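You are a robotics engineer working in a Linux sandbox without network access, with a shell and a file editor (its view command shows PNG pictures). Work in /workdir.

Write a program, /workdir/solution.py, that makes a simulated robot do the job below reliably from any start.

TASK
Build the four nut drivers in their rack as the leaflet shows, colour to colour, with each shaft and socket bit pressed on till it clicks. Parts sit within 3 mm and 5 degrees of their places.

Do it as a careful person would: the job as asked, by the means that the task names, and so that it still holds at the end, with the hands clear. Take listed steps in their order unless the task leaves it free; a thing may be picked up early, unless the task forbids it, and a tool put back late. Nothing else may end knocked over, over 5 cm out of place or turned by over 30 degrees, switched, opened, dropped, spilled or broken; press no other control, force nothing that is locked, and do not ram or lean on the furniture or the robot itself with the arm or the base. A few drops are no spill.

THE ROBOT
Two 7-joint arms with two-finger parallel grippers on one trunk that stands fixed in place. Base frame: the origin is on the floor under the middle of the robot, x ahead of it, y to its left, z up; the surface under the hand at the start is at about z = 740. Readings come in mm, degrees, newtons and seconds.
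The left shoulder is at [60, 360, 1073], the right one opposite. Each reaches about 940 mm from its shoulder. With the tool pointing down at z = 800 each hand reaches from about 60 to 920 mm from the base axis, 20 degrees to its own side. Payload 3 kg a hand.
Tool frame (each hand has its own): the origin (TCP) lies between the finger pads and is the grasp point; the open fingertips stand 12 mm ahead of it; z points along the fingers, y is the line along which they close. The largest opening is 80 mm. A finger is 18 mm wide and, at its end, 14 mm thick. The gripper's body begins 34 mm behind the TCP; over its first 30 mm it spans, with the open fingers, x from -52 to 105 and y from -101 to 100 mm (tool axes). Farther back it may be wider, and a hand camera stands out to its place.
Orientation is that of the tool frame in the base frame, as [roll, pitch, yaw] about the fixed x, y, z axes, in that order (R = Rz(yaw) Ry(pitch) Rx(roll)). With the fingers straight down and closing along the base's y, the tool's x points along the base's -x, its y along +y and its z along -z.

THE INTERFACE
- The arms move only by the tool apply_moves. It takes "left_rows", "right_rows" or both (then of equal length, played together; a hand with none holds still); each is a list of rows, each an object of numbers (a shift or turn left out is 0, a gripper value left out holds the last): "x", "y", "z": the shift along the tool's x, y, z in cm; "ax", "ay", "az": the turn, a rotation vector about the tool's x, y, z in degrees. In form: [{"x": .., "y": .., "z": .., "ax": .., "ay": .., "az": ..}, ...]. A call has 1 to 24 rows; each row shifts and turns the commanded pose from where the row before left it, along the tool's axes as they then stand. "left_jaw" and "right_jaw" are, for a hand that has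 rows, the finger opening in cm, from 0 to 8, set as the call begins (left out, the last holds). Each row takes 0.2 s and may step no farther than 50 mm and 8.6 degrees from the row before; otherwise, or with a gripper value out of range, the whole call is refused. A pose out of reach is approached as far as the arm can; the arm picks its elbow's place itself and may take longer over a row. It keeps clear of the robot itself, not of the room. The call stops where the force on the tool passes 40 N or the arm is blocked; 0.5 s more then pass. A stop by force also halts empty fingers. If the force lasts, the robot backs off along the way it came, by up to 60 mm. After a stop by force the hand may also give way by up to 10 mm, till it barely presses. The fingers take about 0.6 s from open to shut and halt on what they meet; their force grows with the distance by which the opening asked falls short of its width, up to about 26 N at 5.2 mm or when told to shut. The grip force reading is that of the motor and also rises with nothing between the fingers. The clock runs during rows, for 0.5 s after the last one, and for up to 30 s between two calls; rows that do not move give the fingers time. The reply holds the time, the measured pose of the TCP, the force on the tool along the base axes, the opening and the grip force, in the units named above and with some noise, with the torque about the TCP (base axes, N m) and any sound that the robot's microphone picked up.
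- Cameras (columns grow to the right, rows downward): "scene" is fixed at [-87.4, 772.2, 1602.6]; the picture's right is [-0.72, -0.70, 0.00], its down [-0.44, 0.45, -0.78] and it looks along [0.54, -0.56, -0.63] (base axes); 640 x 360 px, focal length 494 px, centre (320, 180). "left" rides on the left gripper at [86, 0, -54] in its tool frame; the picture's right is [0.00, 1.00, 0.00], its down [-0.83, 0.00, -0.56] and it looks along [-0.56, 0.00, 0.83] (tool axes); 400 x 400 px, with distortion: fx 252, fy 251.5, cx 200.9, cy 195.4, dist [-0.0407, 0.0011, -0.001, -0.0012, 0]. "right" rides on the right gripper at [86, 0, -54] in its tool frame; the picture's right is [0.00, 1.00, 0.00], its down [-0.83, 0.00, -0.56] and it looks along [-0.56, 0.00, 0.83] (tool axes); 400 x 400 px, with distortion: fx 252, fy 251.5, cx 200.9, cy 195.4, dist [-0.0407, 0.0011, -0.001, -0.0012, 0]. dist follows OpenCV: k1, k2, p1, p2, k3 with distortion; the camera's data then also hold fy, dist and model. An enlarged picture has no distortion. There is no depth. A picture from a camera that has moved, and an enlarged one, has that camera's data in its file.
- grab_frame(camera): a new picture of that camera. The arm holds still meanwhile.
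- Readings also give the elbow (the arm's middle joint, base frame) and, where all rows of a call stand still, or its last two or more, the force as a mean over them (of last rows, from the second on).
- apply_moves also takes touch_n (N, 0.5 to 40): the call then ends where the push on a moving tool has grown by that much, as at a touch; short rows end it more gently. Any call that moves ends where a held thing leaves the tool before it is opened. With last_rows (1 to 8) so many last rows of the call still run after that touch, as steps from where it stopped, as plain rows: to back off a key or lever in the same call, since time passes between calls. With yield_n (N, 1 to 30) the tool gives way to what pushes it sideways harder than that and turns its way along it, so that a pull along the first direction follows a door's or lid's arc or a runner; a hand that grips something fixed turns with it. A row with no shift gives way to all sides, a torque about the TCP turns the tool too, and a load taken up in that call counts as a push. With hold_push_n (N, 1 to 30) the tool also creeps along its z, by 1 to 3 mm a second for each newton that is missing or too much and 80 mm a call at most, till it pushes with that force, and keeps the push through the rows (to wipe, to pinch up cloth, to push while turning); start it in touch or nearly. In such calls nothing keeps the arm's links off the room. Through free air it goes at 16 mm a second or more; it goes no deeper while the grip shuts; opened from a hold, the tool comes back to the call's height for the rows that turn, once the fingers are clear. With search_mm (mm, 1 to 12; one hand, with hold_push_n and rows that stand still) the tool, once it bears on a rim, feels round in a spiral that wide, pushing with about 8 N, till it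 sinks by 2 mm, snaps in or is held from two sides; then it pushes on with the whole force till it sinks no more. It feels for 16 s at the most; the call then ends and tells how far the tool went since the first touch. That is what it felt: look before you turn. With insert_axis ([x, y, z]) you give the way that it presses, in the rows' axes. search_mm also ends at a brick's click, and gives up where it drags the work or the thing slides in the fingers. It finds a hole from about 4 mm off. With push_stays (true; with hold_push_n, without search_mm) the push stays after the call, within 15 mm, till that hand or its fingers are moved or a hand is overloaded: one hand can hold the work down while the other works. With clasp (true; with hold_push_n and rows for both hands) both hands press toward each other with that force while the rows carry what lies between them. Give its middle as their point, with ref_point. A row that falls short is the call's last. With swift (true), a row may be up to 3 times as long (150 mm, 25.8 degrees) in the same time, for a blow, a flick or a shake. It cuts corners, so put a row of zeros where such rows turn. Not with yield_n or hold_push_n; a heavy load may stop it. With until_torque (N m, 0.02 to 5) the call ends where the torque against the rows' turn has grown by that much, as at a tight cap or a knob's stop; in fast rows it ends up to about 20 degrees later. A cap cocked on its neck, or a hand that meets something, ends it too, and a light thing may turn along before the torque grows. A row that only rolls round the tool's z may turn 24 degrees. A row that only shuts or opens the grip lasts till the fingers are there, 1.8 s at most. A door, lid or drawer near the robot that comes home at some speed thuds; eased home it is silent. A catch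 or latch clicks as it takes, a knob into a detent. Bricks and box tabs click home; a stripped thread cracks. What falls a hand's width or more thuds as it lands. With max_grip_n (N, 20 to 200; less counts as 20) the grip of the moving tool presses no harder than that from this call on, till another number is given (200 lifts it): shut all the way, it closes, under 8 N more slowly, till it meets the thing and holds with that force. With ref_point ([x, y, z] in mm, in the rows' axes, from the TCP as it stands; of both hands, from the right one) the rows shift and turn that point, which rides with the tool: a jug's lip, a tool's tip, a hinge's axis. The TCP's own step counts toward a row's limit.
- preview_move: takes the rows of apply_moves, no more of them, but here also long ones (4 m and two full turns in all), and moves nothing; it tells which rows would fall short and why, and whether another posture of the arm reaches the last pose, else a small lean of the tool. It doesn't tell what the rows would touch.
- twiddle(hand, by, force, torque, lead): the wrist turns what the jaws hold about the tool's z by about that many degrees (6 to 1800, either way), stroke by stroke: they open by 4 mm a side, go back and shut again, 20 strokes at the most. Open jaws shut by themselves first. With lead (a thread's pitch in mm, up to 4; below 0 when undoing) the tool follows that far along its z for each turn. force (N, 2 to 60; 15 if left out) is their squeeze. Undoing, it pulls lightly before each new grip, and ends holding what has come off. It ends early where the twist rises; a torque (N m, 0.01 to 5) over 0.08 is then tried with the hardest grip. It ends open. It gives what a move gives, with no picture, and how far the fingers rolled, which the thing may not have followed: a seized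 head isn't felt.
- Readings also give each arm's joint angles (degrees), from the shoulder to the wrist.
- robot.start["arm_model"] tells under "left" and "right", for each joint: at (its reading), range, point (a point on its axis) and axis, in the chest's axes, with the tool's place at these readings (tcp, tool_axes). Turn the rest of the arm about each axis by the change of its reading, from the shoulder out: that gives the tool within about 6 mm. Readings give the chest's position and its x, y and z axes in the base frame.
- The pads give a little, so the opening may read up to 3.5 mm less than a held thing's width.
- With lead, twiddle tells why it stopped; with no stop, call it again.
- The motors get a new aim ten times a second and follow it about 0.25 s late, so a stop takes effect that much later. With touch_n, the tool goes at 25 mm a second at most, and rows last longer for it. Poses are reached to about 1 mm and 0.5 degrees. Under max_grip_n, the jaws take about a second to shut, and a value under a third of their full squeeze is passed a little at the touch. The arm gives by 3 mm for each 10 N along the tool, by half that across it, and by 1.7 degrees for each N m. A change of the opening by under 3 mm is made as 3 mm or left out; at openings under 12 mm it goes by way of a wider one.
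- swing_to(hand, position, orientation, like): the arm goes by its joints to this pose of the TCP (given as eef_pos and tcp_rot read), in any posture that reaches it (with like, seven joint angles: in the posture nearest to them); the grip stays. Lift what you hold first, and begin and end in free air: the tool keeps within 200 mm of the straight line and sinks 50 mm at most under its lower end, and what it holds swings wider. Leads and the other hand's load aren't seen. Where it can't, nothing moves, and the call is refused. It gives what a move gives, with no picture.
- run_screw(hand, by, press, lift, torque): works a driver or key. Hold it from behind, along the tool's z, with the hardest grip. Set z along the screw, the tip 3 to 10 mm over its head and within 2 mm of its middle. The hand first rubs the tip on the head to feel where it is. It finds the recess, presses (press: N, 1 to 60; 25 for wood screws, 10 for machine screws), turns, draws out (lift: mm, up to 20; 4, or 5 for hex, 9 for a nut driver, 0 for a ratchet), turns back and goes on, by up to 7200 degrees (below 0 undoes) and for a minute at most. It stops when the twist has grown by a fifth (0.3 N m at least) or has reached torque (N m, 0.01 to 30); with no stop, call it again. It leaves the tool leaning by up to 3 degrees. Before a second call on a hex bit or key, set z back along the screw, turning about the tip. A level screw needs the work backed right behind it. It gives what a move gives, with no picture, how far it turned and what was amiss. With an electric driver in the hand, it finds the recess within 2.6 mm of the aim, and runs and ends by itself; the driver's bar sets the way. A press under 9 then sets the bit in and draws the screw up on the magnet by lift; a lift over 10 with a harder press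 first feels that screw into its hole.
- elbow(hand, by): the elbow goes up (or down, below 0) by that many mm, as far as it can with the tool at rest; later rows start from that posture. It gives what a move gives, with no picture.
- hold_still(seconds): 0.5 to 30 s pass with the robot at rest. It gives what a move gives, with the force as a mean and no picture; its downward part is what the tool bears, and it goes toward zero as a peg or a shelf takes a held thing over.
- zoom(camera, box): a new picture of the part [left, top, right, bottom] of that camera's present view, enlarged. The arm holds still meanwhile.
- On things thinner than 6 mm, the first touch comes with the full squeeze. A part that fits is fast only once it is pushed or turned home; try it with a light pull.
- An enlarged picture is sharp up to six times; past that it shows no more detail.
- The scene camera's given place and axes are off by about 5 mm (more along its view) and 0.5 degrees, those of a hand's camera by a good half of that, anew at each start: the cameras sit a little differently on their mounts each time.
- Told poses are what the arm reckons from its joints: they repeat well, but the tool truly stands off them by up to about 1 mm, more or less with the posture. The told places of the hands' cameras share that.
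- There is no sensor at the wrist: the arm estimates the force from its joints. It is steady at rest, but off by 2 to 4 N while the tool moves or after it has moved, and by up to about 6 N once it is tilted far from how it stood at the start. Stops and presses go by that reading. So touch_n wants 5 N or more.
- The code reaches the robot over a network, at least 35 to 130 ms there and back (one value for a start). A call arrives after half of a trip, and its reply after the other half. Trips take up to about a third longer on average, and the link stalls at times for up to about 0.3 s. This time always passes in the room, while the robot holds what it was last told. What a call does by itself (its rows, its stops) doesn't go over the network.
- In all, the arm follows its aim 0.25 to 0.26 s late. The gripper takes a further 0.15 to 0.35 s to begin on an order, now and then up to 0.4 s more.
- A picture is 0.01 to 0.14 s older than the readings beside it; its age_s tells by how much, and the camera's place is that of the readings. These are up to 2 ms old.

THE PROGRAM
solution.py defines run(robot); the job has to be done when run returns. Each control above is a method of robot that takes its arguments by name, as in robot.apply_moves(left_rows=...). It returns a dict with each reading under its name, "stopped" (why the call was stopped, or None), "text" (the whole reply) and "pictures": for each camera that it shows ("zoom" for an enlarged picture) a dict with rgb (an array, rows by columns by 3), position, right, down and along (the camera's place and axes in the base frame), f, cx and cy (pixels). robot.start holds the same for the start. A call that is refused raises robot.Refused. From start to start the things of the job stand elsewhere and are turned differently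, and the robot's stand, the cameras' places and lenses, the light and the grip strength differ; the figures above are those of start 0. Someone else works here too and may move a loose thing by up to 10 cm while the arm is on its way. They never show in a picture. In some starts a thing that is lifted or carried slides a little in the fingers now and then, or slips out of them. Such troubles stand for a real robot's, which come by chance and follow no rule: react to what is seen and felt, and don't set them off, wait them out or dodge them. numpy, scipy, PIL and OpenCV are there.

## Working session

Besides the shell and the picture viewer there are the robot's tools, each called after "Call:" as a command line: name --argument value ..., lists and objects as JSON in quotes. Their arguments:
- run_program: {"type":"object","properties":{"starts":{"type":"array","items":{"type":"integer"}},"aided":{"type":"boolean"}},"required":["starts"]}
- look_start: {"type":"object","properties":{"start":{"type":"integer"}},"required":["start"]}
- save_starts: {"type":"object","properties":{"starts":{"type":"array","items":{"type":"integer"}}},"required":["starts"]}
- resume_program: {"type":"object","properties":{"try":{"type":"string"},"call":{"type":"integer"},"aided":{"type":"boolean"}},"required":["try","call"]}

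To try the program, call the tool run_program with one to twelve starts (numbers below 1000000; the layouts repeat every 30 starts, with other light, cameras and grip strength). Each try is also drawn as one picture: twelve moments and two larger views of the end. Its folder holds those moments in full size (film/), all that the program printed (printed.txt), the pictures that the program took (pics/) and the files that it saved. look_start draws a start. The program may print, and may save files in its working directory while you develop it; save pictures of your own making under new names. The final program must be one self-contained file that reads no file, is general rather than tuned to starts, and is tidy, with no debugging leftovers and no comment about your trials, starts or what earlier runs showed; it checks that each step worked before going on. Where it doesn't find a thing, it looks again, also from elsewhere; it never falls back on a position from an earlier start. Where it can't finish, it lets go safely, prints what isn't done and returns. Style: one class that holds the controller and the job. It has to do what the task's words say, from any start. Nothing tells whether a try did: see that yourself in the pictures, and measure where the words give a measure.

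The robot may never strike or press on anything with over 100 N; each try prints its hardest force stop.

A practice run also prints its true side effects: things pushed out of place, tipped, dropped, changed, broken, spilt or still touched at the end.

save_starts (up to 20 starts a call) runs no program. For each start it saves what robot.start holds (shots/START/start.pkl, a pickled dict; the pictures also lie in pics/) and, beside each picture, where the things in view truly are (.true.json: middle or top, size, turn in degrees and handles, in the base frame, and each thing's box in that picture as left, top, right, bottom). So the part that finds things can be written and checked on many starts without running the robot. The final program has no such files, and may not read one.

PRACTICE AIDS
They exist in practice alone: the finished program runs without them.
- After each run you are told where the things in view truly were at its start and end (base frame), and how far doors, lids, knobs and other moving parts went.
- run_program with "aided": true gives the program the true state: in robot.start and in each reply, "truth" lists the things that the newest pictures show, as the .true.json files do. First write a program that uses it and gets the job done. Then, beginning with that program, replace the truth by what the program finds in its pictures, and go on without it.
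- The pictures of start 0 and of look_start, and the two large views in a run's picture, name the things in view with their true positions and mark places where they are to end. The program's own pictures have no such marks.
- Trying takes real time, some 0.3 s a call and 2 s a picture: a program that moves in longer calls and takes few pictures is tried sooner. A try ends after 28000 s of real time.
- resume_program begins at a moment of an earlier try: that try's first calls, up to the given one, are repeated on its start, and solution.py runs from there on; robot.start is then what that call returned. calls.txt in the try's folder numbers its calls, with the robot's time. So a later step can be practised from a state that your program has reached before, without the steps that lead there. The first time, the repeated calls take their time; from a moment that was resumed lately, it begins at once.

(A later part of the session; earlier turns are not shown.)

```bash
cd /workdir; cat src/f_find.py
```

```text
    # ------------------------------------------------------------ finding things

    def find_board(self):
        """Finds the board by the pattern of its handles and shafts; returns the views."""
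        marks, views = [], []
        for colour in COLOURS:
            y = CRADLE_Y[colour]
            marks += [(colour, [(x, y + dy, 13) for x in (-10, 25, 60) for dy in (-8, 8)], 1),
                      (colour, [(x, y + dy, 13) for x in (-10, 60) for dy in (-22, 22)] + [(-28, y, 13), (88, y, 13)], -1),
                      (colour, [(-80, STAND_Y[colour], z) for z in (45, 60)], .4)]
        for x, y in ((600, 170), (750, 280), (450, 280)):
            views += [self.glance(self.look_at(np.array([x, y * side, TABLE]), 480, hand=hand)) for hand, side in SIDE.items()]
            self.board, merit = lay_out(marks, views, (560, 0, BOARD_TOP), (240, 280, 36))
            self.log('board', self.board, merit)
            if merit > 2:
                return views
        self.board = None
        raise Setback('the board is not to be seen')

    @staticmethod
    def place_rack(views, near):
        """The rack's rough pose, by its colour patches and dark holes, and how well it shows there."""
        marks = []
        for colour, y in HOLE_Y.items():
            marks += [(colour, [(x, y + dy, z) for x, z in ((-32, 3), (-26, 3), (-21, 15)) for dy in (-13, 0, 13)], 1),
                      (colour, [(-29, y - 26, 3), (-29, y + 26, 3), (-44, y, 3), (-21, y, 34)], -1),
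                      ('dark', [(0, y, RACK_TOP)], .3), ('dark', [(0, y + dy, RACK_TOP) for dy in (-22, 22)], -.3)]
        return lay_out(marks, views, near, (110, 110, 36))

    def find_rack(self):
        """Looks at the rack and places it, by the handles in it and its empty holes; returns a view of its surroundings."""
        for distance in (300, 390):
            hand, before = self.look_at(self.rack[0], distance), self.rack
            view = self.glance(hand)
            pose, merit = self.place_rack([view], self.rack[0])
            self.move_rack(pose)
            close, pairs = self.close_up(hand, to_world(pose, [(0, y, z) for y in (-96, 96) for z in (46, 105)]), 25), []
            for colour, y in HOLE_Y.items():
                thing = model('rack', 'dark', pose, holes=[y], pivot=np.array([0, y, RACK_TOP]))
                if self.parts['handle', colour].state == 'seated':
                    thing = self.parts['handle', colour]
                if self.refit(thing, close, 10):
                    pairs.append((y * EY, middle(thing)))
            self.move_rack(aligned(pairs) if len(pairs) > 1 else pose if merit > 2.5 else before)
            self.log('rack', self.rack, pose, len(pairs), merit)
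            if len(pairs) > 1 or merit > 2.5:
                return view
        raise Setback('the rack is not to be seen')

    def move_rack(self, pose):
        self.rack = pose
        for part in self.parts.values():
            if part.state == 'seated':
                self.mark_seated(part)

    def find_clutter(self, views):
        """Notes the leaflet behind the board, and any large coloured thing beside it, as solids."""
        lean = turn(EY, 26)
        marks = [('pale', [lean @ (0, y, 6) for y in range(-200, 201, 25)], 1), ('pale', [(-7, y, 0) for y in range(-200, 201, 25)], -1),
                 ('pale', [lean @ (0, y, z) for y in (-203, 203) for z in (10, 30, 50)], .5),
                 ('pale', [lean @ (0, y, z) for y in (-218, 218) for z in (10, 30, 50)], -.5)]
        foot, merit = lay_out(marks, views, to_world(self.board, (220, 0, TABLE - BOARD_TOP)), (100, 220, 30))
        self.log('leaflet', foot, merit)
        self.clutter = np.concatenate([solids((foot[0], foot[1] @ lean), [((-1, -218, -5), (10, 218, 305))]),
                                       solids(foot, [((60, -218, 0), (200, 218, 120))])])
        x, y, z = grid(range(-200, 421, 20), range(-640, 641, 20), (-4, 20, 45))
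        cells = to_world(self.board, np.column_stack([x, y, z]))
        for colour, side in itertools.product(COLOURS, SIDE.values()):
            full = (side * y > 335) & covered(cells, views, colour)
            for row, level in set(zip(y[full], z[full])):
                xs = x[full & (y == row) & (z == level)]
                box = (xs.min() - 14, row - 14, -9), (xs.max() + 14, row + 14, level + 22)
                self.clutter = np.concatenate([self.clutter, solids(self.board, [box])])

    def survey(self):
        """Finds everything on the table. Handles and shafts are looked for where the board keeps them, just before each is taken."""
        for hand in SIDE:
            self.jaws(hand, 80)
            self.move(hand, shifted(self.aim[hand], EZ * max(0, 1080 - self.aim[hand][0][2])))
        views = self.find_board()
        self.rack = self.place_rack(views, to_world(self.board, (45, 0, 0)))[0]
        self.find_clutter(views)
        pairs = []
        for hand, side in SIDE.items():
            self.park(OTHER[hand])
            self.calibrate(hand)
            self.look_at(to_world(self.board, (20, 230 * side, 0)), 330, lambda sight: -6 * sight[:, 0], hand)
            views.append(self.glance(hand))
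            places = {colour: np.array([25, y, 13]) for colour, y in CRADLE_Y.items() if y * side > 0}
            close = self.close_up(hand, to_world(self.board, list(places.values())), 60)
            for colour, place in places.items():
                handle = self.parts['handle', colour]
                handle.pose = posed(handle, to_world(self.board, place), self.board[1][:, 0])
                if self.refit(handle, close, 12):
                    handle.state = 'loose'
                    pairs.append((place, middle(handle)))
        if len(pairs) > 2:
            self.board = aligned(pairs)
        for colour, y in STAND_Y.items():
            shaft = self.parts['shaft', colour]
            shaft.pose, shaft.state = (to_world(self.board, (-80, y, 3)), self.board[1]), 'loose'
        views.append(self.find_rack())
        self.find_clutter(views)
        for part in self.parts.values():
            if part.state == 'unseen':
                self.attempt(self.search, part, views[::-1])

    def refit(self, part, view, reach):
        """Places a part that rests at a known height by one view; tells whether it is there."""
        before = part.pose
        slide(part, view, reach, ways=LEVEL)
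        part.doubt = np.eye(3), (2, 2, .3), (.7, .7, 6)
        fit([part], [view], self.standing())
        self.log('refit', part, before)
        if quality(part) < .5:
            part.pose = before
        return quality(part) >= .5

    def standing(self):
        return [part for part in self.parts.values() if part.state in ('loose', 'seated')]

    def mark_seated(self, part):
        part.pose, part.state = (self.seat(part), self.rack[1]), 'seated'

    def sits(self, part, hands):
        """Whether a part shows in its place to one of the hands' cameras."""
        others = [other for other in self.standing() if other is not part]
        for hand in hands:
            guess = model(part.kind, part.colour, (self.seat(part), self.rack[1]), (np.eye(3), (2, 2, 2), (2, 2, .1)))
            view = self.close_up(hand, ends(guess), 20)
            slide(guess, view, 9, others)
            fit([guess], [view], others)
            self.log('sits', guess, guess.pose[0] - self.seat(part))
            if quality(guess) > .3:
                return True
        return False

    def inspect(self, parts):
        """Looks at the rack from its front, and if need be from aslant; returns those of the parts that are not in their places."""
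        for heading in (0, 40):
            if parts:
                target = to_world(self.rack, (0, np.mean([HOLE_Y[part.colour] for part in parts]), 110))
                along = turn(EZ, heading) @ self.rack[1][:, 0]
                hand = self.look_at(target, 300, lambda sight: 20 * sight @ along, elevations=(35, 45, 55))
                parts = [part for part in parts if not self.sits(part, [hand])]
        return parts

    def strays(self, view, colour):
        """The patches of a colour in a view that nothing known accounts for."""
        grown, y = np.array([-3, 3])[:, None], HOLE_Y[colour]
        known = [solids(part.pose, bounds(part.shape) + grown) for part in self.standing() if part.colour == colour]
        patches = solids(self.rack, [((-39, y - 20, 2), (-20, y + 20, 4)), ((-22, y - 20, 3), (-20, y + 20, 27))])
        return blobs(view, colour, np.concatenate(known + [patches, self.clutter]))

    def floor(self, point):
        """The height of what a thing at a point would rest on."""
        fixed = np.concatenate([self.ground(), solids(self.board, [STAND]), solids(self.rack, RACK)])
        over = (abs(np.einsum('nij,nj->ni', fixed[:, 2:4], point - fixed[:, 0])) < fixed[:, 1, :2]).all(1)
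        return tops(fixed)[over & (tops(fixed) < point[2])].max(initial=TABLE)

    def on_seat(self, part):
        return np.linalg.norm((part.pose[0] - self.seat(part))[:2]) < 5 and part.pose[1][2, 2] > .98

    def search(self, part, views=()):
        """Looks for a part in the given views, round where it was last, then all over the table; each time from other sides."""
        last = self.board[0] if part.pose is None else middle(part) * (1, 1, 0) + BOARD_TOP * EZ
        if part.pose is not None and np.linalg.norm((last - self.seat(part))[:2]) < 30 and not self.inspect([part]):
            self.mark_seated(part)
            part.state = 'seated' if part.clicked or part.kind == 'handle' else 'loose'
            return
        places = to_world(self.board, np.column_stack(grid((-100, 130), (-110, 110, -330, 330, -560, 560), [0])))
        places = [(last, 0), (last, 80), (last, -80)] + [(place, 0) for place in sorted(places, key=lambda place: np.linalg.norm(place - last))]
        part.searches += 1
        tried = []
        for view in views:
            if part.state == 'unseen':
                self.follow_up(part, view, tried)
        for place, aside in places:
            inward = turn(EZ, aside + (0, 0, 50, -50)[part.searches]) @ unit((self.rack[0] - place) * (1, .3, 0))
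            if part.state == 'unseen':
                self.attempt(lambda: self.follow_up(part, self.glance(self.look_at(place, 300, lambda sight: 12 * sight @ inward)), tried))
        if part.state == 'unseen':
            raise Setback('it is nowhere to be seen')

    def follow_up(self, part, view, tried):
        """Takes a closer look at the patches in a view that may be a part, unless their spots were tried twice already."""
        usual, likely = {'handle': (26, 70), 'shaft': (12, 28), 'bit': (13, 16)}[part.kind], []
        for blob in self.strays(view, part.colour):
            spot = at_height(blob, BOARD_TOP + 8)
            size = blob.size * np.linalg.norm(spot - blob.eye)
            if .2 * usual[0] < size[0] < 2.2 * usual[0] and .3 * usual[1] < size[1] < 2.2 * usual[1] and np.linalg.norm(spot - self.board[0]) < 700:
                likely.append((abs(np.log(size / usual)).sum(), spot, blob))
        self.log('strays', part, [r[:2] for r in likely])
        for _, spot, blob in sorted(likely, key=lambda entry: entry[0])[:3]:
            if part.state == 'unseen' and sum(np.linalg.norm(spot - old) < 20 for old in tried) < 2:
                tried.append(spot)
                self.attempt(self.identify, part.colour, blob)

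    def identify(self, colour, blob):
        """Looks at a patch of colour from two or three sides, till it is clear which part it is and how it lies."""
        views, seen, sights, hand = [], [], [], None
        spot, ends_of_sight = at_height(blob, BOARD_TOP + 8), [at_height(blob, z) for z in (TABLE, TABLE + 70)]
        size = blob.size * np.linalg.norm(spot - blob.eye)

        def liking(sight):
            """First from where the patch was seen, then from other sides."""
            return np.min([np.minimum(angle(sight, old), 45) / 2 for old in sights], 0) + sight[:, 0] if sights else 6 * sight @ blob.sight

        def unlikeness(other):
            return (abs(np.log(other.size.prod() * np.sum((spot - other.eye) ** 2) / size.prod()))
                    + np.linalg.norm(np.cross(spot - other.eye, other.sight)) / 20)

        for _ in range(3):
            hand = self.look_at(spot, 190, liking, hand, (55, 47, 63))
            view = self.close_up(hand, ends_of_sight, 24 + .8 * size[1])
            sights.append(unit(spot - view.eye))
            found = [other for other in self.strays(view, colour) if other.size[0] * np.linalg.norm(spot - view.eye) > 2.5]
            if found:
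                views.append(view)
                seen.append(min(found, key=unlikeness))
                ends_of_sight = [at_height(seen[-1], z) for z in (TABLE, TABLE + 70)]
                spot = at_height(seen[-1], BOARD_TOP + 8)
            if not seen or len(seen) > 1 and found and self.recognise(colour, views, seen):
                return

    def recognise(self, colour, views, seen):
        """Notes which part a patch seen in several views is, and how it lies; tells whether that is clear."""
        centre = crossing(np.array([b.eye for b in seen]), np.array([b.sight for b in seen]))
        planes = [np.cross(b.sight, b.along) for b in seen]
        axes = [unit(np.cross(*planes[-2:])), EZ, *turn(EZ, range(0, 180, 30)) @ unit(np.cross(planes[-1], EZ))]
        long = max(b.size[1] * np.linalg.norm(centre - b.eye) for b in seen)
        guesses = []
        for kind in KINDS:
            if self.parts[kind, colour].state in ('unseen', 'loose') and (long > 24 if kind == 'handle' else long < 45):
                for axis in axes + [-axis for axis in axes[:3] if kind == 'handle']:
                    guess = model(kind, colour, None, (np.eye(3), (5, 5, 5), (20, 20, 20)))
                    guess.pose = posed(guess, centre, axis)
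                    others = [other for other in self.standing() if other is not self.parts[kind, colour]]
                    triangulate(guess, views, others)
                    guesses.append(guess)
        if not guesses:
            return False
        best = max(guesses, key=lambda g: quality(g) + (.05 * np.clip(neck_at_top(g, views), -2, 0) if g.kind == 'handle' else 0))
        self.log('identify', best, [(g.kind[0], round(quality(g), 2)) for g in sorted(guesses, key=quality)[-4:]], (neck_at_top if best.kind == 'handle' else marks_at_top)(best, views))
        part, at, axis, enough = self.parts[best.kind, colour], middle(best), best.pose[1][:, 2], .6
        floor, size = self.floor(at), SIZES[best.kind]
        if best.kind != 'handle' and marks_at_top(best, views) < 0:
            axis = -axis
        if abs(at[2] - floor - thickness(best) / 2) < 4.5 and abs(axis[2]) < .14:
            at, axis, enough = np.array([*at[:2], floor + thickness(best) / 2]), unit(axis * (1, 1, 0)), .5
            best.doubt = np.eye(3), (2, 2, .05), (.1, .1, 5)
        elif abs(at[2] - floor - size.length / 2) < 9 and abs(axis[2]) > .97:
            if best.kind == 'bit':
                best.pose = np.array([*at[:2], floor]), np.eye(3)
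                axis = -EZ * np.sign(sum(squareness(best, view, 25) for view in views))
            at, axis = np.array([*at[:2], floor + (size.middle if axis[2] > 0 else size.length - size.middle)]), EZ * np.sign(axis[2])
            best.doubt, enough = (np.eye(3), (2, 2, .05), (.1, .1, .1)), .4
        best.pose = posed(best, at, axis)
        fit([best], views, [other for other in self.standing() if other is not part])
        self.log('found' if quality(best) > enough else 'unclear', best)
        if quality(best) > enough:
            part.pose, part.state, part.searches = posed(part, middle(best), best.pose[1][:, 2]), 'loose', 0
            if self.on_seat(part) and (part.clicked or part.kind == 'handle'):
                self.mark_seated(part)
        return quality(best) > enough
```

```bash
cd /workdir; sed -n 178,205p src/g_job.py; cat src/a_geom.py src/c_arm.py
```

```text
        gaps = np.where(clearance(solids(shifted(touch, 5 * along), gripper_boxes(0)[:2]), core) < -1, 12., 0)
        before = min(0, clearance(solids(body, bounds(part.shape))[None], walls)[0])
        for share in np.linspace(0, 1, 7):
            gaps[clearance(solids(shifted(body, share * push), bounds(part.shape)), walls) < before - 1.5] = 0
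        for poses in [backed(start, by) for by in (HOVER, 20, 0)] + [shifted(touch, share * push) for share in np.linspace(0, 1, 7)]:
            gaps[gaps > 1.5] = np.minimum(gaps[gaps > 1.5], clearance(solids(some(poses, gaps > 1.5), gripper_boxes(0)), room, 12))
        free = clearance(solids(shifted(body, push), bounds(part.shape)), walls, 35)
        merit = free - stroke / 15 - (abs(pitch) + abs(veer) + abs(aside)) / 6
        merit[(gaps <= 1.5) | (to_local(self.board, centre + push)[:, 0] < -165)] = -np.inf
        options = []
        for hand in SIDE:
            worth = merit
            for poses in (backed(start, HOVER), shifted(touch, push)):
                worth = self.ease(hand, poses, worth, np.concatenate([room, self.parked(OTHER[hand])]), 200)
            options.append((worth.max(), hand, worth.argmax()))
        worth, hand, k = max(options)
        return (hand, some(touch, k), along[k], push[k]) if np.isfinite(worth) else None

    def shove(self, part):
        """Pushes a part that cannot be gripped into the open, with shut fingers."""
        plan, before = abs(part.pose[1][2, 2]) < .5 and self.plan_shove(part), middle(part)
        if not plan:
            raise Setback('no hand gets at it')
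        hand, touch, along, push = plan
        self.log('shove', part, plan)
        self.park(OTHER[hand])
        self.travel(hand, backed(shifted(touch, -12 * along), HOVER))
        self.confirm(part, hand)
"""Builds the four nut drivers in their rack: handles, then shafts, then socket bits.

Lengths are in mm, angles in degrees, forces in N. A pose is a pair (position, rotation matrix), or a stack of such.
A part's own z runs from its base, the end that goes in first (butt, round pin, square hole), to its top.
"""
import itertools
from types import SimpleNamespace

import cv2
import numpy as np
from scipy.optimize import least_squares
from scipy.spatial.transform import Rotation

EX, EY, EZ = np.eye(3)
LEVEL = EX, EY
SIDE = {'left': 1, 'right': -1}
OTHER = {'left': 'right', 'right': 'left'}
COLOURS = ('yellow', 'green', 'red', 'blue')
KINDS = ('handle', 'shaft', 'bit')

# The kit. Places are given from the middle of the board's top, or from the middle of the rack's foot.
TABLE, BOARD_TOP = 740, 749
BOARD = (-120, -315, -9), (120, 315, 0)
STAND = (-94, 38, 0), (-66, 232, 35)
RACK = ((-22, -128, 0), (22, 128, 46)), ((-42, -140, 0), (42, 140, 4.5))
PEG_Y = -60, -110, -160, -210
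CRADLE_Y = {'red': -275, 'yellow': 210, 'green': -210, 'blue': 275}
STAND_Y = {'red': 160, 'yellow': 60, 'green': 210, 'blue': 110}
HOLE_Y = {'red': 96, 'yellow': 32, 'green': -32, 'blue': -96}
HOLE_RADIUS, HOLE_FLOOR, RACK_TOP = 13.8, 13, 46
BIT_RADIUS = {'red': 6.1, 'yellow': 6.85, 'green': 7.65, 'blue': 9.1}

HOVER = 45  # how far a hand stays back from a grasp before and after it
GIVE = .45  # how far an arm gives for each N that it pushes with

# Heights along each kind of part: its length, the middle of its colour, how far it goes in, and its base's height in
# a finished driver; where it is gripped from the top, from the side with the top left free, and just to be moved.
SIZES = {'handle': SimpleNamespace(length=92, middle=41, depth=33, base=0,
                                   top_grip=81, side_grips=(55, 45, 35, 25), any_grips=(46, 34, 58, 20, 80)),
         'shaft': SimpleNamespace(length=96, middle=47, depth=32, base=60,
                                  top_grip=64, side_grips=(39, 32), any_grips=(47, 39, 55, 31, 63, 85)),
         'bit': SimpleNamespace(length=25, middle=11, depth=8, base=148,
                                top_grip=25, side_grips=(1.3,), any_grips=(12.5, 6.5, 18.5, 1.5, 23.5))}


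# ---------------------------------------------------------------- geometry

def unit(v):
    v = np.asarray(v, float)
    return v / np.maximum(np.linalg.norm(v, axis=-1, keepdims=True), 1e-12)


def turn(axis, degrees):
    return Rotation.from_rotvec(unit(axis) * np.asarray(degrees, float)[..., None], degrees=True).as_matrix()


def rotvec(R):
    return Rotation.from_matrix(R).as_rotvec(degrees=True)


def angle(a, b):
    return np.degrees(np.arccos(np.clip((unit(a) * unit(b)).sum(-1), -1, 1)))


def frame(z, y):
    """The rotation with the given z axis and a y axis as near to y as can be."""
    z = unit(z)
    x = unit(np.cross(y + 1e-6 * np.roll(y, 1, -1), z))
    return np.stack(np.broadcast_arrays(x, np.cross(z, x), z), -1)


def compose(a, b):
    return a[0] + (a[1] @ b[0][..., None])[..., 0], a[1] @ b[1]


def inverse(a):
    R = a[1].swapaxes(-1, -2)
    return -(R @ a[0][..., None])[..., 0], R


def shifted(pose, by):
    return pose[0] + by, pose[1]


def backed(pose, by):
    """A tool pose drawn back along its fingers."""
    return shifted(pose, -by * pose[1][..., 2])


def apart(a, b, mm=2, degrees=1):
    return np.linalg.norm(a[0] - b[0]) > mm or np.linalg.norm(rotvec(a[1].T @ b[1])) > degrees


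def some(poses, which):
    return poses[0][which], poses[1][which]


def ranked(merit, most):
    """The indices of the best merits, without those that are -inf."""
    return np.argsort(-merit)[:min(most, np.isfinite(merit).sum())]


def best_of(poses, merit):
    return [some(poses, k) for k in ranked(merit, 10)]


def to_world(pose, points):
    return np.asarray(points, float) @ pose[1].T + pose[0]


def to_local(pose, points):
    return (np.asarray(points, float) - pose[0]) @ pose[1]


def aligned(pairs):
    """The pose on the board's top that best takes the first point of each pair to the second."""
    own, seen = (np.array(points) * (1, 1, 0) for points in zip(*pairs))
    R = Rotation.align_vectors(np.vstack([seen - seen.mean(0), EZ]), np.vstack([own - own.mean(0), EZ]))[0].as_matrix()
    return seen.mean(0) - R @ own.mean(0) + BOARD_TOP * EZ, R


def circle(n):
    a = np.arange(n) * 2 * np.pi / n
    return np.column_stack([np.cos(a), np.sin(a), np.zeros(n)])


def grid(*values):
    """All combinations of the values, as one flat array for each."""
    return [a.ravel() for a in np.meshgrid(*(np.array(v, float) for v in values), indexing='ij')]


DOWN = frame(-EZ, EY)
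ORIGIN = np.zeros(3), np.eye(3)
PARK = {hand: (np.array([400, 560 * side, 1060.]), DOWN) for hand, side in SIDE.items()}


def profile(kind, colour):
    """A part's outline as rows of (height, radius, whether the stretch up to the next row is coloured)."""
    r = BIT_RADIUS[colour]
    handle = [(0, 0, 1), (.02, 11, 1), (2, 13, 1), (69, 13, 1), (74, 11.4, 1), (78, 11.4, 1), (82, 13, 0),
              (90, 13, 1), (91.98, 10.8, 1), (92, 0, 0)]
    shaft = [(0, 0, 0), (.02, 2, 0), (1.5, 3.5, 0), (32, 3.5, 1), (32.02, 5.9, 1), (62, 5.9, 1), (64, 3.8, 0),
             (80, 3.8, 0), (82.5, 5.8, 0), (88, 5.8, 0), (88.02, 3.7, 0), (94, 3.7, 0), (95.98, 2.2, 0), (96, 0, 0)]
    bit = [(0, 0, 0), (.02, r - .7, 0), (.7, r, 0), (3, r, 1), (19, r, 0), (24.3, r, 0), (24.98, r - .7, 0), (25, 0, 0)]
    driver = handle[:-1] + [(s + 60, q, c) for s, q, c in shaft[4:]]
    return np.array({'handle': handle, 'shaft': shaft, 'bit': bit, 'driver': driver}[kind], float)


def bounds(shape):
    """The box round a turned shape, as a list of one (low corner, high corner)."""
    length, r = shape[:, :2].max(0)
    return [((-r, -r, 0), (r, r, length))]


def gripper_boxes(width):
    """The hand as boxes (low corner, high corner) in the tool frame, for one opening or several.

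    The first six are the fingers, from their tips up."""
    finger = np.array([((-9, 0, -5), (9, 14, 12)), ((-10, 7, -16), (10, 21, -5)), ((-10.5, 7, -34), (10.5, 27, -16))])
    body = [((-20, -101, -60), (20, 101, -34)), ((-31, -101, -108), (31, 101, -60)), ((-52, -16, -83), (-20, 16, -47)),
            ((74, -14, -84), (108, 14, -52)), ((30, -14, -100), (84, 14, -72)), ((-43, -88, -148), (43, 43, -108)),
            ((-43, -43, -260), (43, 43, -148))]
    shut = np.sort([box * (1, side, 1) for box in finger for side in (1, -1)] + body, 1)
    return shut + np.multiply.outer(width / 2, np.outer([1, -1] * 3 + [0] * len(body), EY)[:, None])


def solids(pose, boxes):
    """Boxes in the frame of a pose as solids in the room: rows of (middle, half sizes, three axes)."""
    boxes, axes = np.asarray(boxes, float), pose[1].swapaxes(-1, -2)
    middles = boxes.mean(-2) @ axes + pose[0][..., None, :]
    rows = np.empty(middles.shape[:-1] + (5, 3))
    rows[..., 0, :], rows[..., 1, :], rows[..., 2:, :] = middles, np.ptp(boxes, axis=-2) / 2, axes[..., None, :, :]
    return rows


def tops(rows):
    """How high each solid reaches."""
    return rows[:, 0, 2] + (rows[:, 1] * abs(rows[:, 2:, 2])).sum(1)


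def rods(a, b, radius, before=0, beyond=0):
    """A square rod from each point a to its point b, as sets of one solid."""
    length = np.linalg.norm(b - a, axis=-1)[..., None, None, None]
    return solids((a, frame(b - a, EZ)), [(-radius, -radius, -before), (radius, radius, beyond)] + length * [0 * EZ, EZ])


def clearance(sets, others, enough=40):
    """How far each set of solids stays from the other solids at least; below 0 where they overlap."""
    result = np.full(len(sets), float(enough))
    if not len(sets):
        return result
    middles, reach = sets[..., 0, :].reshape(-1, 3), np.linalg.norm(sets[..., 1, :], axis=-1)
    away = np.linalg.norm(others[:, 0] - np.clip(others[:, 0], middles.min(0), middles.max(0)), axis=1)
    for other in others[away < np.linalg.norm(others[:, 1], axis=1) + reach.max() + enough]:
        outside = np.maximum(abs((sets[..., 0, :] - other[0]) @ other[2:].T) - other[1], 0)
        near = np.nonzero(np.linalg.norm(outside, axis=-1) < reach + enough)
        rows = sets[near]
        if not len(rows):
            continue
        # Two boxes are as far apart as their shadows on any line; face normals and edge crossings are the lines to try.
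        own, its = rows[:, 2:], np.broadcast_to(other[2:], rows[:, 2:].shape)
        lines = unit(np.concatenate([own, its, np.cross(own[:, :, None], its[:, None]).reshape(-1, 9, 3) + 1e-9], 1))
        gap = (abs(lines @ (rows[:, 0] - other[0])[..., None]) - abs(lines @ own.swapaxes(1, 2)) @ rows[:, 1, :, None])[..., 0]
        np.minimum.at(result, near[0], (gap - abs(lines @ other[2:].T) @ other[1]).max(1))
    return result


# ---------------------------------------------------------------- arms

def arm_chain(start, hand):
    arm, chest = start['arm_model'][hand], np.array(start['chest position'], float)
    axes = np.array(start['chest axes'], float)
    tool = Rotation.from_matrix((np.array(arm['tool_axes']) @ axes).T).as_matrix()
    joint_axes = unit(np.array(arm['axis']) @ axes)
    return SimpleNamespace(rest=np.radians(arm['at']), limits=np.radians(arm['range']), axes=joint_axes,
                           skews=np.array([np.cross(np.eye(3), a) for a in joint_axes]),
                           points=np.array(arm['point']) @ axes + chest, tool=(np.array(arm['tcp']) @ axes + chest, tool))


def forward(chain, q):
    """Tool positions and rotations, joint points and joint axes for rows of joint angles."""
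    R, t, points, axes = np.tile(np.eye(3), (len(q), 1, 1)), np.zeros((len(q), 3)), [], []
    for a, point, axis, K in zip((q - chain.rest).T[..., None, None], chain.points, chain.axes, chain.skews):
        points.append(R @ point + t)
        axes.append(R @ axis)
        R = R @ (np.eye(3) + np.sin(a) * K + (1 - np.cos(a)) * (K @ K))
        t = points[-1] - R @ point
    return R @ chain.tool[0] + t, R @ chain.tool[1], np.stack(points, 1), np.stack(axes, 1)


def solve(chain, poses, q, rounds=32):
    """Joint angles near q for a stack of poses, and how many degrees they stay off their limits (-1: out of reach)."""
    for k in range(rounds):
        at, R, points, axes = forward(chain, q)
        error = np.hstack([(poses[0] - at) / 300, np.radians(rotvec(poses[1] @ R.swapaxes(1, 2)))])
        J = np.concatenate([np.cross(axes, at[:, None] - points) / 300, axes], 2)
        pull = (chain.rest - q) * (.5 if k < rounds - 8 else 0) * (np.arange(7) < 6)
        left = error - np.einsum('nji,nj->ni', J, pull)
        step = pull + (J @ np.linalg.solve(J.swapaxes(1, 2) @ J + 1e-3 * np.eye(6), left[..., None]))[..., 0]
        step *= np.minimum(1, .4 / np.maximum(1e-9, abs(step).max(1, keepdims=True)))
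        q = np.clip(q + step, *chain.limits.T)
    margin = np.degrees(np.minimum(q - chain.limits[:, 0], chain.limits[:, 1] - q)).min(1)
    return q, np.where(np.linalg.norm(error, axis=1) < .003, margin, -1)


def postures(chain, poses):
    """The best posture for each of a stack of poses, and its margin."""
    n = len(poses[0])
    q = np.tile(chain.rest, (3 * n, 1))
    q[:, 6] = np.tile(chain.limits[6].mean() + np.radians([-105, 0, 105]), n)
    q, margin = solve(chain, some(poses, np.arange(3 * n) // 3), q)
    best = 3 * np.arange(n) + margin.reshape(-1, 3).argmax(1)
    return q[best], margin[best]


def forearms(chain, q):
    """The forearm and wrist in each posture, as sets of solids."""
    _, R, points, axes = forward(chain, q)
    wrist, hinge = points[:, 4], axes[:, 5]
    return np.concatenate([solids((wrist, frame(wrist - points[:, 3], hinge)), [((-60, -65, -450), (60, 130, 35))]),
                           solids((wrist, frame(R[..., 2], hinge)), [((-135, -55, -80), (50, 55, 50))])], 1)
```

```bash
cd /workdir; cat src/b_vision.py
```

```text
# ---------------------------------------------------------------- pictures

def project(view, points):
    local = (points - view.eye) @ view.axes.T
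    return view.f * local[..., :2] / np.maximum(local[..., 2:], 1) + view.centre


def rays(view, pixels):
    flat = (np.asarray(pixels, float) - view.centre) / view.f
    return unit(np.concatenate([flat, np.ones_like(flat[..., :1])], -1) @ view.axes)


def in_picture(pixels, rim=3):
    return ((pixels > rim) & (pixels < 399 - rim)).all(-1)


def sample(image, pixels):
    flat = pixels.reshape(len(pixels), -1, 2).astype(np.float32)
    values = cv2.remap(image, flat, None, cv2.INTER_LINEAR, borderMode=cv2.BORDER_REPLICATE)
    return values.reshape(pixels.shape[:-1] + image.shape[2:])


def channel(view, name):
    """How strongly each pixel has one of the four colours or is pale like paper (0 to 1), or how dark it is."""
    if name not in view.channels:
        r, g, b = cv2.split(cv2.GaussianBlur(view.rgb, (0, 0), .7))
        total = r + g + b + (40 if name == 'red' else 15)
        u, v = (r - g) / total, (b - g) / total
        value = {'red': lambda: np.minimum(u + v - .03, u - .05) / .33,
                 'yellow': lambda: np.minimum(-v - .08 - .25 * u, 3 * u + .15) / .22,
                 'green': lambda: np.minimum(.08 - u, .06 - 2 * v) / .3,
                 'blue': lambda: (v - .35 * u + .12) / .3,
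                 'pale': lambda: np.minimum(1 - abs(u) / .15, total / 300),
                 'dark': lambda: 1 - np.log(total / 15) / 4}[name]()
        view.channels[name] = 4 * value if name == 'dark' else np.clip(value, 0, 1)
    return view.channels[name]


def tinted(view, colour):
    """Which pixels have a colour. Grey things lie partway between the wood and blue or green."""
    return (channel(view, colour) > {'blue': .65, 'green': .55}.get(colour, .4)).astype(np.uint8)


def cast(shape, eye, directions):
    """Follows rays from an eye to a turned part (in its own frame): the distance, and whether the spot is coloured."""
    s0, s1, r0 = shape[:-1, 0], shape[1:, 0], shape[:-1, 1]
    slope = (shape[1:, 1] - r0) / (s1 - s0)
    rise, radius = directions[:, 2:], r0 + slope * (eye[2] - s0)
    a = (directions[:, :2] ** 2).sum(1, keepdims=True) - (slope * rise) ** 2
    b = directions[:, :2] @ eye[:2, None] - slope * rise * radius
    square = b * b - a * (eye[:2] @ eye[:2] - radius ** 2)
    t = (-b + np.sqrt(np.maximum(square, 0)) * np.array([-1, 1])[:, None, None]) / np.where(abs(a) < 1e-12, 1e-12, a)
    height = eye[2] + t * rise
    t = np.where((square > 0) & (height >= s0) & (height <= s1) & (t > 0), t, np.inf).min(0)
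    return t.min(1), np.isfinite(t.min(1)) & (shape[t.argmin(1), 2] > 0)


def hidden(view, points):
    """Whether one of the view's screens (the hands, the rack, the stand) stands before each point, or round it."""
    middles, halves, axes = view.screens[:, 0], view.screens[:, 1], view.screens[:, 2:]
    eye = np.einsum('nij,nj->ni', axes, view.eye - middles)
    step = np.einsum('nij,pj->pni', axes, points - view.eye) + 1e-9
    t0, t1 = (-halves - eye) / step, (halves - eye) / step
    enter, leave = np.minimum(t0, t1).max(2), np.maximum(t0, t1).min(2)
    return ((enter < leave) & (enter < 1) & (leave > 0)).any(1)


def turned_outline(shape, eye):
    """Where a turned part's colour ends as seen from the eye: points, normals that point out of the colour,
    and how far inside that edge is expected to show, since gloss washes the colour out along the flanks."""
    points, tangents, inset = [], [], []
    reach, bearing = np.hypot(eye[0], eye[1]), np.arctan2(eye[1], eye[0])
    for i, (s0, r0, coloured) in enumerate(shape[:-1]):
        if r0 > 0 and (coloured or shape[i - 1, 2]):
            ring = circle(int(5 * r0) + 12)
            points.append(ring * r0 + s0 * EZ)
            tangents.append(np.cross(EZ, ring))
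            inset += [0] * len(ring)
        s1, r1 = shape[i + 1, :2]
        slope = (r1 - r0) / (s1 - s0)
        cosine = (r0 + slope * (eye[2] - s0)) / max(reach, 1e-6)
        if coloured and s1 - s0 > 1 and abs(cosine) < 1:
            heights = np.arange(s0 + .5, s1, 1.)[:, None]
            for flank in bearing + np.arccos(cosine) * np.array([-1, 1]):
                out = np.array([np.cos(flank), np.sin(flank), 0])
                points.append(out * (r0 + slope * (heights - s0)) + heights * EZ)
                tangents.append(np.tile(EZ + slope * out, (len(heights), 1)))
                inset += [.025 * r0] * len(heights)
    points = np.vstack(points)
    normals = unit(np.cross(np.vstack(tangents), points - eye))
    _, coloured = cast(shape, eye, unit(np.vstack([points + .06 * normals, points - .06 * normals]) - eye))
    ahead, behind = coloured.reshape(2, -1)
    keep = ahead != behind
    return points[keep], np.where(behind[:, None], normals, -normals)[keep], np.array(inset)[keep]


def drawn_outline(points, tangents, outward, eye):
    normals = unit(np.cross(tangents, points - eye))
    return points, normals * np.sign((normals * outward).sum(1, keepdims=True)), np.zeros(len(points))


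def rims(middles, radius, eye):
    """The outline of level circles."""
    ring = np.tile(circle(36), (len(middles), 1))
    return drawn_outline(np.repeat(np.reshape(middles, (-1, 3)), 36, 0) + radius * ring, np.cross(EZ, ring), ring, eye)


def strokes(lines, eye):
    """The outline of straight edges, each given as (from, to, the direction that leaves the dark side)."""
    lines = np.array(lines, float)
    share = np.linspace(.15, .85, 10)[:, None]
    points = np.vstack([a + (b - a) * share for a, b, _ in lines])
    return drawn_outline(points, np.repeat(lines[:, 1] - lines[:, 0], 10, 0), np.repeat(lines[:, 2], 10, 0), eye)


def outline(thing, view, others=()):
    """The edges that a thing should show in a view: points and normals in the base frame, pixels and pixel normals,
    insets, and which of them are bare: rims of steel, that may be lighter or darker than what lies beside them."""
    eye = to_local(thing.pose, view.eye)
    if thing.kind == 'rack':
        edges = rims([(0, y, RACK_TOP) for y in thing.holes], HOLE_RADIUS, eye)
    else:
        edges = strokes(thing.lines, eye) if thing.kind == 'lines' else turned_outline(thing.shape, eye)
    faces = [end * EZ for end, out in ((0, -1), (25, 1)) if thing.kind == 'bit' and out * unit(eye - end * EZ)[2] > .72]
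    points, normals, inset = map(np.concatenate, zip(edges, rims(faces, BIT_RADIUS.get(thing.colour, 0) - .5, eye)))
    bare = np.arange(len(points)) >= len(edges[0])
    points, normals = to_world(thing.pose, points), normals @ thing.pose[1].T
    pixels = project(view, points)
    keep = in_picture(pixels)
    if thing.kind != 'lines':
        keep &= ~hidden(view, points)
    for other in others:
        if other is not thing and other.shape is not None:
            for side in (-1.5, 1.5):
                sight = (points + side * normals - view.eye) @ other.pose[1]
                distance, coloured = cast(other.shape, to_local(other.pose, view.eye), unit(sight))
                keep &= (distance > np.linalg.norm(sight, axis=1)) & (bare | ~coloured | (other.colour != thing.colour))
    return points[keep], normals[keep], pixels[keep], unit(normals[keep] @ view.axes[:2].T), inset[keep], bare[keep]


def scale(view, point):
    """Pixels for each mm at a point."""
    return view.f / max((point - view.eye) @ view.axes[2], 10)


def slide(thing, view, reach, others=(), ways=None):
    """Shifts a thing along the given ways, or else across the line of sight, to where its outline lies best on the picture."""
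    points, normals, _, across, inset, bare = outline(thing, view, others)
    if len(points) < 12:
        return np.zeros(3)
    every = len(points) // 90 + 1
    points, across, bare = (points - normals * inset[:, None])[::every], across[::every], bare[::every]
    k = scale(view, points.mean(0))
    ways = frame(points.mean(0) - view.eye, view.axes[1]).T[:2] if ways is None else np.atleast_2d(ways)
    step = max(1., min(.5 * k, reach * k / 10), reach * k / 30 * (len(ways) - 1))
    ticks = np.arange(-int(reach * k / step), int(reach * k / step) + 1) * step / k
    shifts = np.column_stack(grid(*[ticks] * len(ways))) @ ways
    pixels, gap = project(view, points + shifts[:, None]), (step + 1) * across
    images = [cv2.GaussianBlur(channel(view, name), (0, 0), step / 2) for name in (thing.colour, 'dark')]
    coloured, shaded = (sample(image, pixels - gap) - sample(image, pixels + gap) for image in images)
    merit = (np.clip(np.where(bare, abs(shaded) / 2, coloured), -.6, .6) * in_picture(pixels)).mean(1)
    shift = shifts[(merit - .03 * (shifts ** 2).sum(1) / reach ** 2).argmax()]
    thing.pose = shifted(thing.pose, shift)
    return shift


def align(view, thing, reach, others):
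    """Shifts a view so that it shows a thing where that is taken to be: the two arms do not quite agree on places."""
    shift = slide(thing, view, reach, others)
    thing.pose, view.eye, view.doubt = shifted(thing.pose, -shift), view.eye - shift, 2


def find_edges(view, name, pixels, across, bare, reach):
    """For each pixel, how far along its normal the channel drops most steeply, and by how much."""
    n = int(reach) + 4
    ticks = np.arange(-n, n + 1.)
    line = pixels[:, None] + ticks[:, None] * across[:, None]
    sideways = across[:, None, ::-1] * (1.5, -1.5)
    kernel = np.array([[.25, .4, .35, 0, -.35, -.4, -.25]], np.float32)
    coloured, shaded = (cv2.filter2D(sum(sample(channel(view, which), line + k * sideways) for k in (-1, 0, 1)) / 3, -1, kernel)
                        for which in (name, 'dark'))
    drop, ticks = np.where(bare[:, None], np.tanh(abs(shaded)) / 2, coloured)[:, 3:-3], ticks[3:-3]
    best = (drop * np.exp(-.5 * (ticks / reach) ** 2))[:, 1:-1].argmax(1) + 1
    before, peak, after = (drop[np.arange(len(drop)), best + k] for k in (-1, 0, 1))
    bend = np.minimum(before - 2 * peak + after, -1e-4)
    return ticks[best] + np.clip(.5 * (before - after) / bend, -1, 1), peak


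def fit(things, views, others=()):
    """Moves the things, within their doubts, till their outlines lie on the edges in the views.

    Each view may shift as a whole by its own doubt, so that things seen together are placed well relative to each other.
    Sets each thing's pose and, for each view, its match: the share of its outline that was found."""
    n, everything = len(things), list(things) + list(others)
    eyes = [view.eye for view in views]
    gloss = 6 * n + 3 * len(views)
    state = np.zeros(gloss + n * len(views))
    prior = np.eye(len(state))
    for i, thing in enumerate(things):
        axes, place, lean = thing.doubt
        prior[6 * i:6 * i + 3, 6 * i:6 * i + 3] = axes / np.square(place) @ axes.T
        prior[6 * i + 3:6 * i + 6, 6 * i + 3:6 * i + 6] = axes / np.radians(lean) ** 2 @ axes.T
    prior[6 * n:gloss, 6 * n:gloss] = np.diag(np.repeat([view.doubt ** -2. for view in views], 3))
    starts = [thing.pose for thing in things]
    pivots = [middle(thing) for thing in things]
    for reach in (2, 2, 1.2, .8, .5, .5, .35, .35):
        normal, pull = prior.copy(), -prior @ state
        for (i, thing), (j, view) in itertools.product(enumerate(things), enumerate(views)):
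            thing.match = thing.match if j else [0.] * len(views)
            points, normals, pixels, across, inset, bare = outline(thing, view, everything)
            if len(points) < 12:
                thing.match[j] = None
                continue
            k = scale(view, points.mean(0))
            offset, drop = find_edges(view, thing.colour, pixels, across, bare, max(3., reach * k))
            distance = np.linalg.norm(points - view.eye, axis=1)
            miss = (rays(view, pixels + offset[:, None] * across) * normals).sum(1) * distance
            miss += inset * (1 + state[gloss + j * n + i])
            noise = .06 + .4 / k
            weight = np.clip(drop / .3, 0, 1) ** 2 / (1 + (miss / max(noise, reach / 2.5)) ** 2) ** 2 / (6 * noise ** 2)
            rows = np.zeros((len(points), len(state)))
            rows[:, 6 * i:6 * i + 3] = normals
            rows[:, 6 * i + 3:6 * i + 6] = np.cross(points - pivots[i] - state[6 * i:6 * i + 3], normals)
            rows[:, 6 * n + 3 * j:6 * n + 3 * j + 3] = -normals
            rows[:, gloss + j * n + i] = -inset
            normal += rows.T * weight @ rows
            pull += rows.T @ (weight * miss)
            filled = np.mean(bare | (sample(channel(view, thing.colour), pixels - max(3., 1.2 * k) * across) > .25))
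            thing.match[j] = min(1, 2 * filled) * np.mean((drop > .1) * np.exp(-.5 * (miss / (2.5 * noise)) ** 2))
        state += np.linalg.solve(normal, pull)
        for i, thing in enumerate(things):
            R = Rotation.from_rotvec(state[6 * i + 3:6 * i + 6]).as_matrix() @ starts[i][1]
            thing.pose = pivots[i] + state[6 * i:6 * i + 3] - R @ thing.pivot, R
        for j, view in enumerate(views):
            view.eye = eyes[j] + state[6 * n + 3 * j:6 * n + 3 * j + 3]
    for view, eye in zip(views, eyes):
        view.fitted_eye, view.eye = view.eye, eye


def model(kind, colour, pose=None, doubt=None, **more):
    """A thing to fit. Its doubt is (axes, mm along each, degrees about each)."""
    shape = None if kind in ('rack', 'lines') else profile(kind, colour)
    more.setdefault('pivot', EZ * (SIZES[kind].middle if kind in SIZES else 90 if kind == 'driver' else 0))
    return SimpleNamespace(kind=kind, colour=colour, pose=pose, doubt=doubt, shape=shape, match=[], **more)


def middle(thing):
    return to_world(thing.pose, thing.pivot)


def thickness(part):
    return 2 * part.shape[:, 1].max()


def ends(thing):
    return to_world(thing.pose, np.outer(thing.shape[[0, -1], 0], EZ))


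def posed(thing, at, axis):
    """The pose that puts the middle of a part at a point, with its z along the axis."""
    R = frame(axis, np.cross(axis, EZ) + .01 * EY)
    return at - R @ thing.pivot, R


def quality(thing):
    """The mean match over the views that could show a thing."""
    return np.mean([match for match in thing.match if match is not None] or [0.])


def marks_at_top(part, views):
    """How much more a part's surface changes where its top and base differ than it would if it lay the other way round."""
    size, changes, ring = SIZES[part.kind], np.zeros(2), circle(36)
    heights = np.linspace(*{'shaft': (78, 91), 'bit': (-1.2, 1.5)}[part.kind], 8)[:, None, None]
    radius = .9 * np.interp(2 * size.middle - heights.min(), *part.shape[:, :2].T)
    for view in views:
        facing = ring[ring @ unit(to_local(part.pose, view.eye) - part.pivot) > .45]
        strips = [to_world(part.pose, radius * facing + h * EZ) for h in (heights, 2 * size.middle - heights)]
        if len(facing) and all(in_picture(project(view, s)).all() and hidden(view, s.reshape(-1, 3)).mean() < .2 for s in strips):
            light = np.log(cv2.GaussianBlur(view.rgb, (0, 0), .8) + 15)
            changes += [abs(np.diff(sample(light, project(view, s)), axis=0)).mean() for s in strips]
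    return (changes[0] - changes[1]) / (changes.sum() + 1e-6)


def neck_at_top(handle, views):
    """By how many mm a handle's colour is narrower where its neck should be than it is as near the other end."""
    heights, radii = (values.reshape(2, -1, 1) for values in grid((74, 75, 76, 77, 78, 8, 7, 6, 5, 4), np.arange(-15.75, 16, .5)))
    widths = []
    for view in views:
        points = to_world(handle.pose, heights * EZ + radii * unit(np.cross(EZ, to_local(handle.pose, view.eye))))
        pixels = project(view, points)
        shown = (in_picture(pixels) & ~hidden(view, points.reshape(-1, 3)).reshape(2, -1)).all(0)
        values = sample(channel(view, handle.colour), pixels)
        full = np.minimum(1, values / (np.percentile(values, 70, axis=1, keepdims=True) * .6 + .01))
        widths.append(32 * (full * shown).mean(1))
    return np.diff(np.mean(widths, 0))[0]


def lay_out(marks, views, near, spans):
    """The level pose within spans (x, y, yaw) of a point that best puts marks (channel, points, weight) on the views."""
    best = np.array([*near[:2], 0.])
    for spans, steps in ((spans, (7, 7, 3)), ((8, 8, 4), (1.5, 1.5, .5))):
        xs, ys, yaws = (b + step * np.arange(-(span // step), span // step + 1) for b, span, step in zip(best, spans, steps))
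        x, y = grid(xs, ys)
        places = np.column_stack([x, y, np.full(len(x), near[2])])[:, None]
        merit = np.zeros((len(yaws), len(x)))
        for (i, yaw), view, (name, points, weight) in itertools.product(enumerate(yaws), views, marks):
            pixels = project(view, places + np.array(points) @ turn(EZ, yaw).T)
            merit[i] += weight * (sample(channel(view, name), pixels) * in_picture(pixels)).mean(1)
        i, k = np.unravel_index(merit.argmax(), merit.shape)
        best = np.array([x[k], y[k], yaws[i]])
    return (places[k, 0], turn(EZ, yaws[i])), merit.max()


def covered(points, views, colour):
    """Whether a colour fills the surroundings of each point in every view that shows it, and in one at least."""
    shares = []
    for view in views:
        pixels = project(view, points[:, None] + np.column_stack(grid((-13, -4, 4, 13), (-13, -4, 4, 13), [0])))
        shown = in_picture(pixels).all(1) & ~hidden(view, points)
        shares.append(np.where(shown, sample(tinted(view, colour), pixels).mean(1), np.nan))
    return (np.fmin.reduce(shares) > .35) & (np.fmax.reduce(shares) > .6)


def blobs(view, colour, known):
    """The patches of a colour outside the known solids: each with its line of sight, long axis and angular size."""
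    mask = tinted(view, colour)
    signs = np.column_stack(grid(*[(-1, 1)] * 3))
    for solid in known:
        corners = solid[0] + signs * solid[1] @ solid[2:]
        if ((corners - view.eye) @ view.axes[2]).min() > 10:
            cv2.fillConvexPoly(mask, cv2.convexHull(project(view, corners).round().astype(np.int32)), 0)
    gap = int(3 * scale(view, view.eye + 250 * view.axes[2])) | 1
    count, labels = cv2.connectedComponents(cv2.morphologyEx(mask, cv2.MORPH_CLOSE, np.ones((gap, gap), np.uint8)))
    found = []
    for k in range(1, count):
        pixels = np.argwhere(labels == k)[:, ::-1]
        if len(pixels) > 8:
            spread, axes = np.linalg.eigh(np.cov(pixels.T))
            sight = rays(view, pixels.mean(0) + np.outer([0, 1], axes[:, 1]))
            shrink = (sight[0] @ view.axes[2]) ** 1.5 / view.f
            found.append(SimpleNamespace(eye=view.eye, sight=sight[0], along=unit(sight[1] - sight[0]),
                                         size=np.sqrt(12 * abs(spread)) * shrink))
    return found


def at_height(blob, z):
    return blob.eye + blob.sight * (z - blob.eye[2]) / min(blob.sight[2], -.05)


def crossing(points, directions):
    """The point nearest to some lines."""
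    across = np.eye(3) - directions[:, :, None] * directions[:, None]
    return np.linalg.solve(across.sum(0), np.einsum('nij,nj->i', across, points))


def triangulate(thing, views, others):
    """Finds a roughly placed thing in each of several views by itself, then fits it to them all."""
    start, sights = thing.pose, []
    for view in views:
        thing.pose, view.doubt = start, .8
        slide(thing, view, 10, others)
        sights.append(unit(middle(thing) - view.eye))
    thing.pose = shifted(thing.pose, crossing(np.array([view.eye for view in views]), np.array(sights)) - middle(thing))
    fit([thing], views, others)


def squareness(bit, view, height):
    """How much more the edges on one end face of a bit run like a square's than like a hexagon's."""
    radius = BIT_RADIUS[bit.colour]
    x, y = np.meshgrid(*[np.arange(-radius, radius, .2)] * 2)
    face = sample(channel(view, 'dark'), project(view, to_world(bit.pose, np.stack([x, y, 0 * x + height], -1))))
    along_y, along_x = np.gradient(cv2.GaussianBlur(face, (0, 0), 1.2))
    slopes = (along_x + 1j * along_y)[np.hypot(x, y) < radius - 1.5]
    weight = np.minimum(abs(slopes), np.percentile(abs(slopes), 90)) ** 2 + 1e-12
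    square, hexagon = (abs(weight @ np.exp(1j * corners * np.angle(slopes))) for corners in (4, 6))
    return (square - hexagon) / weight.sum()
```

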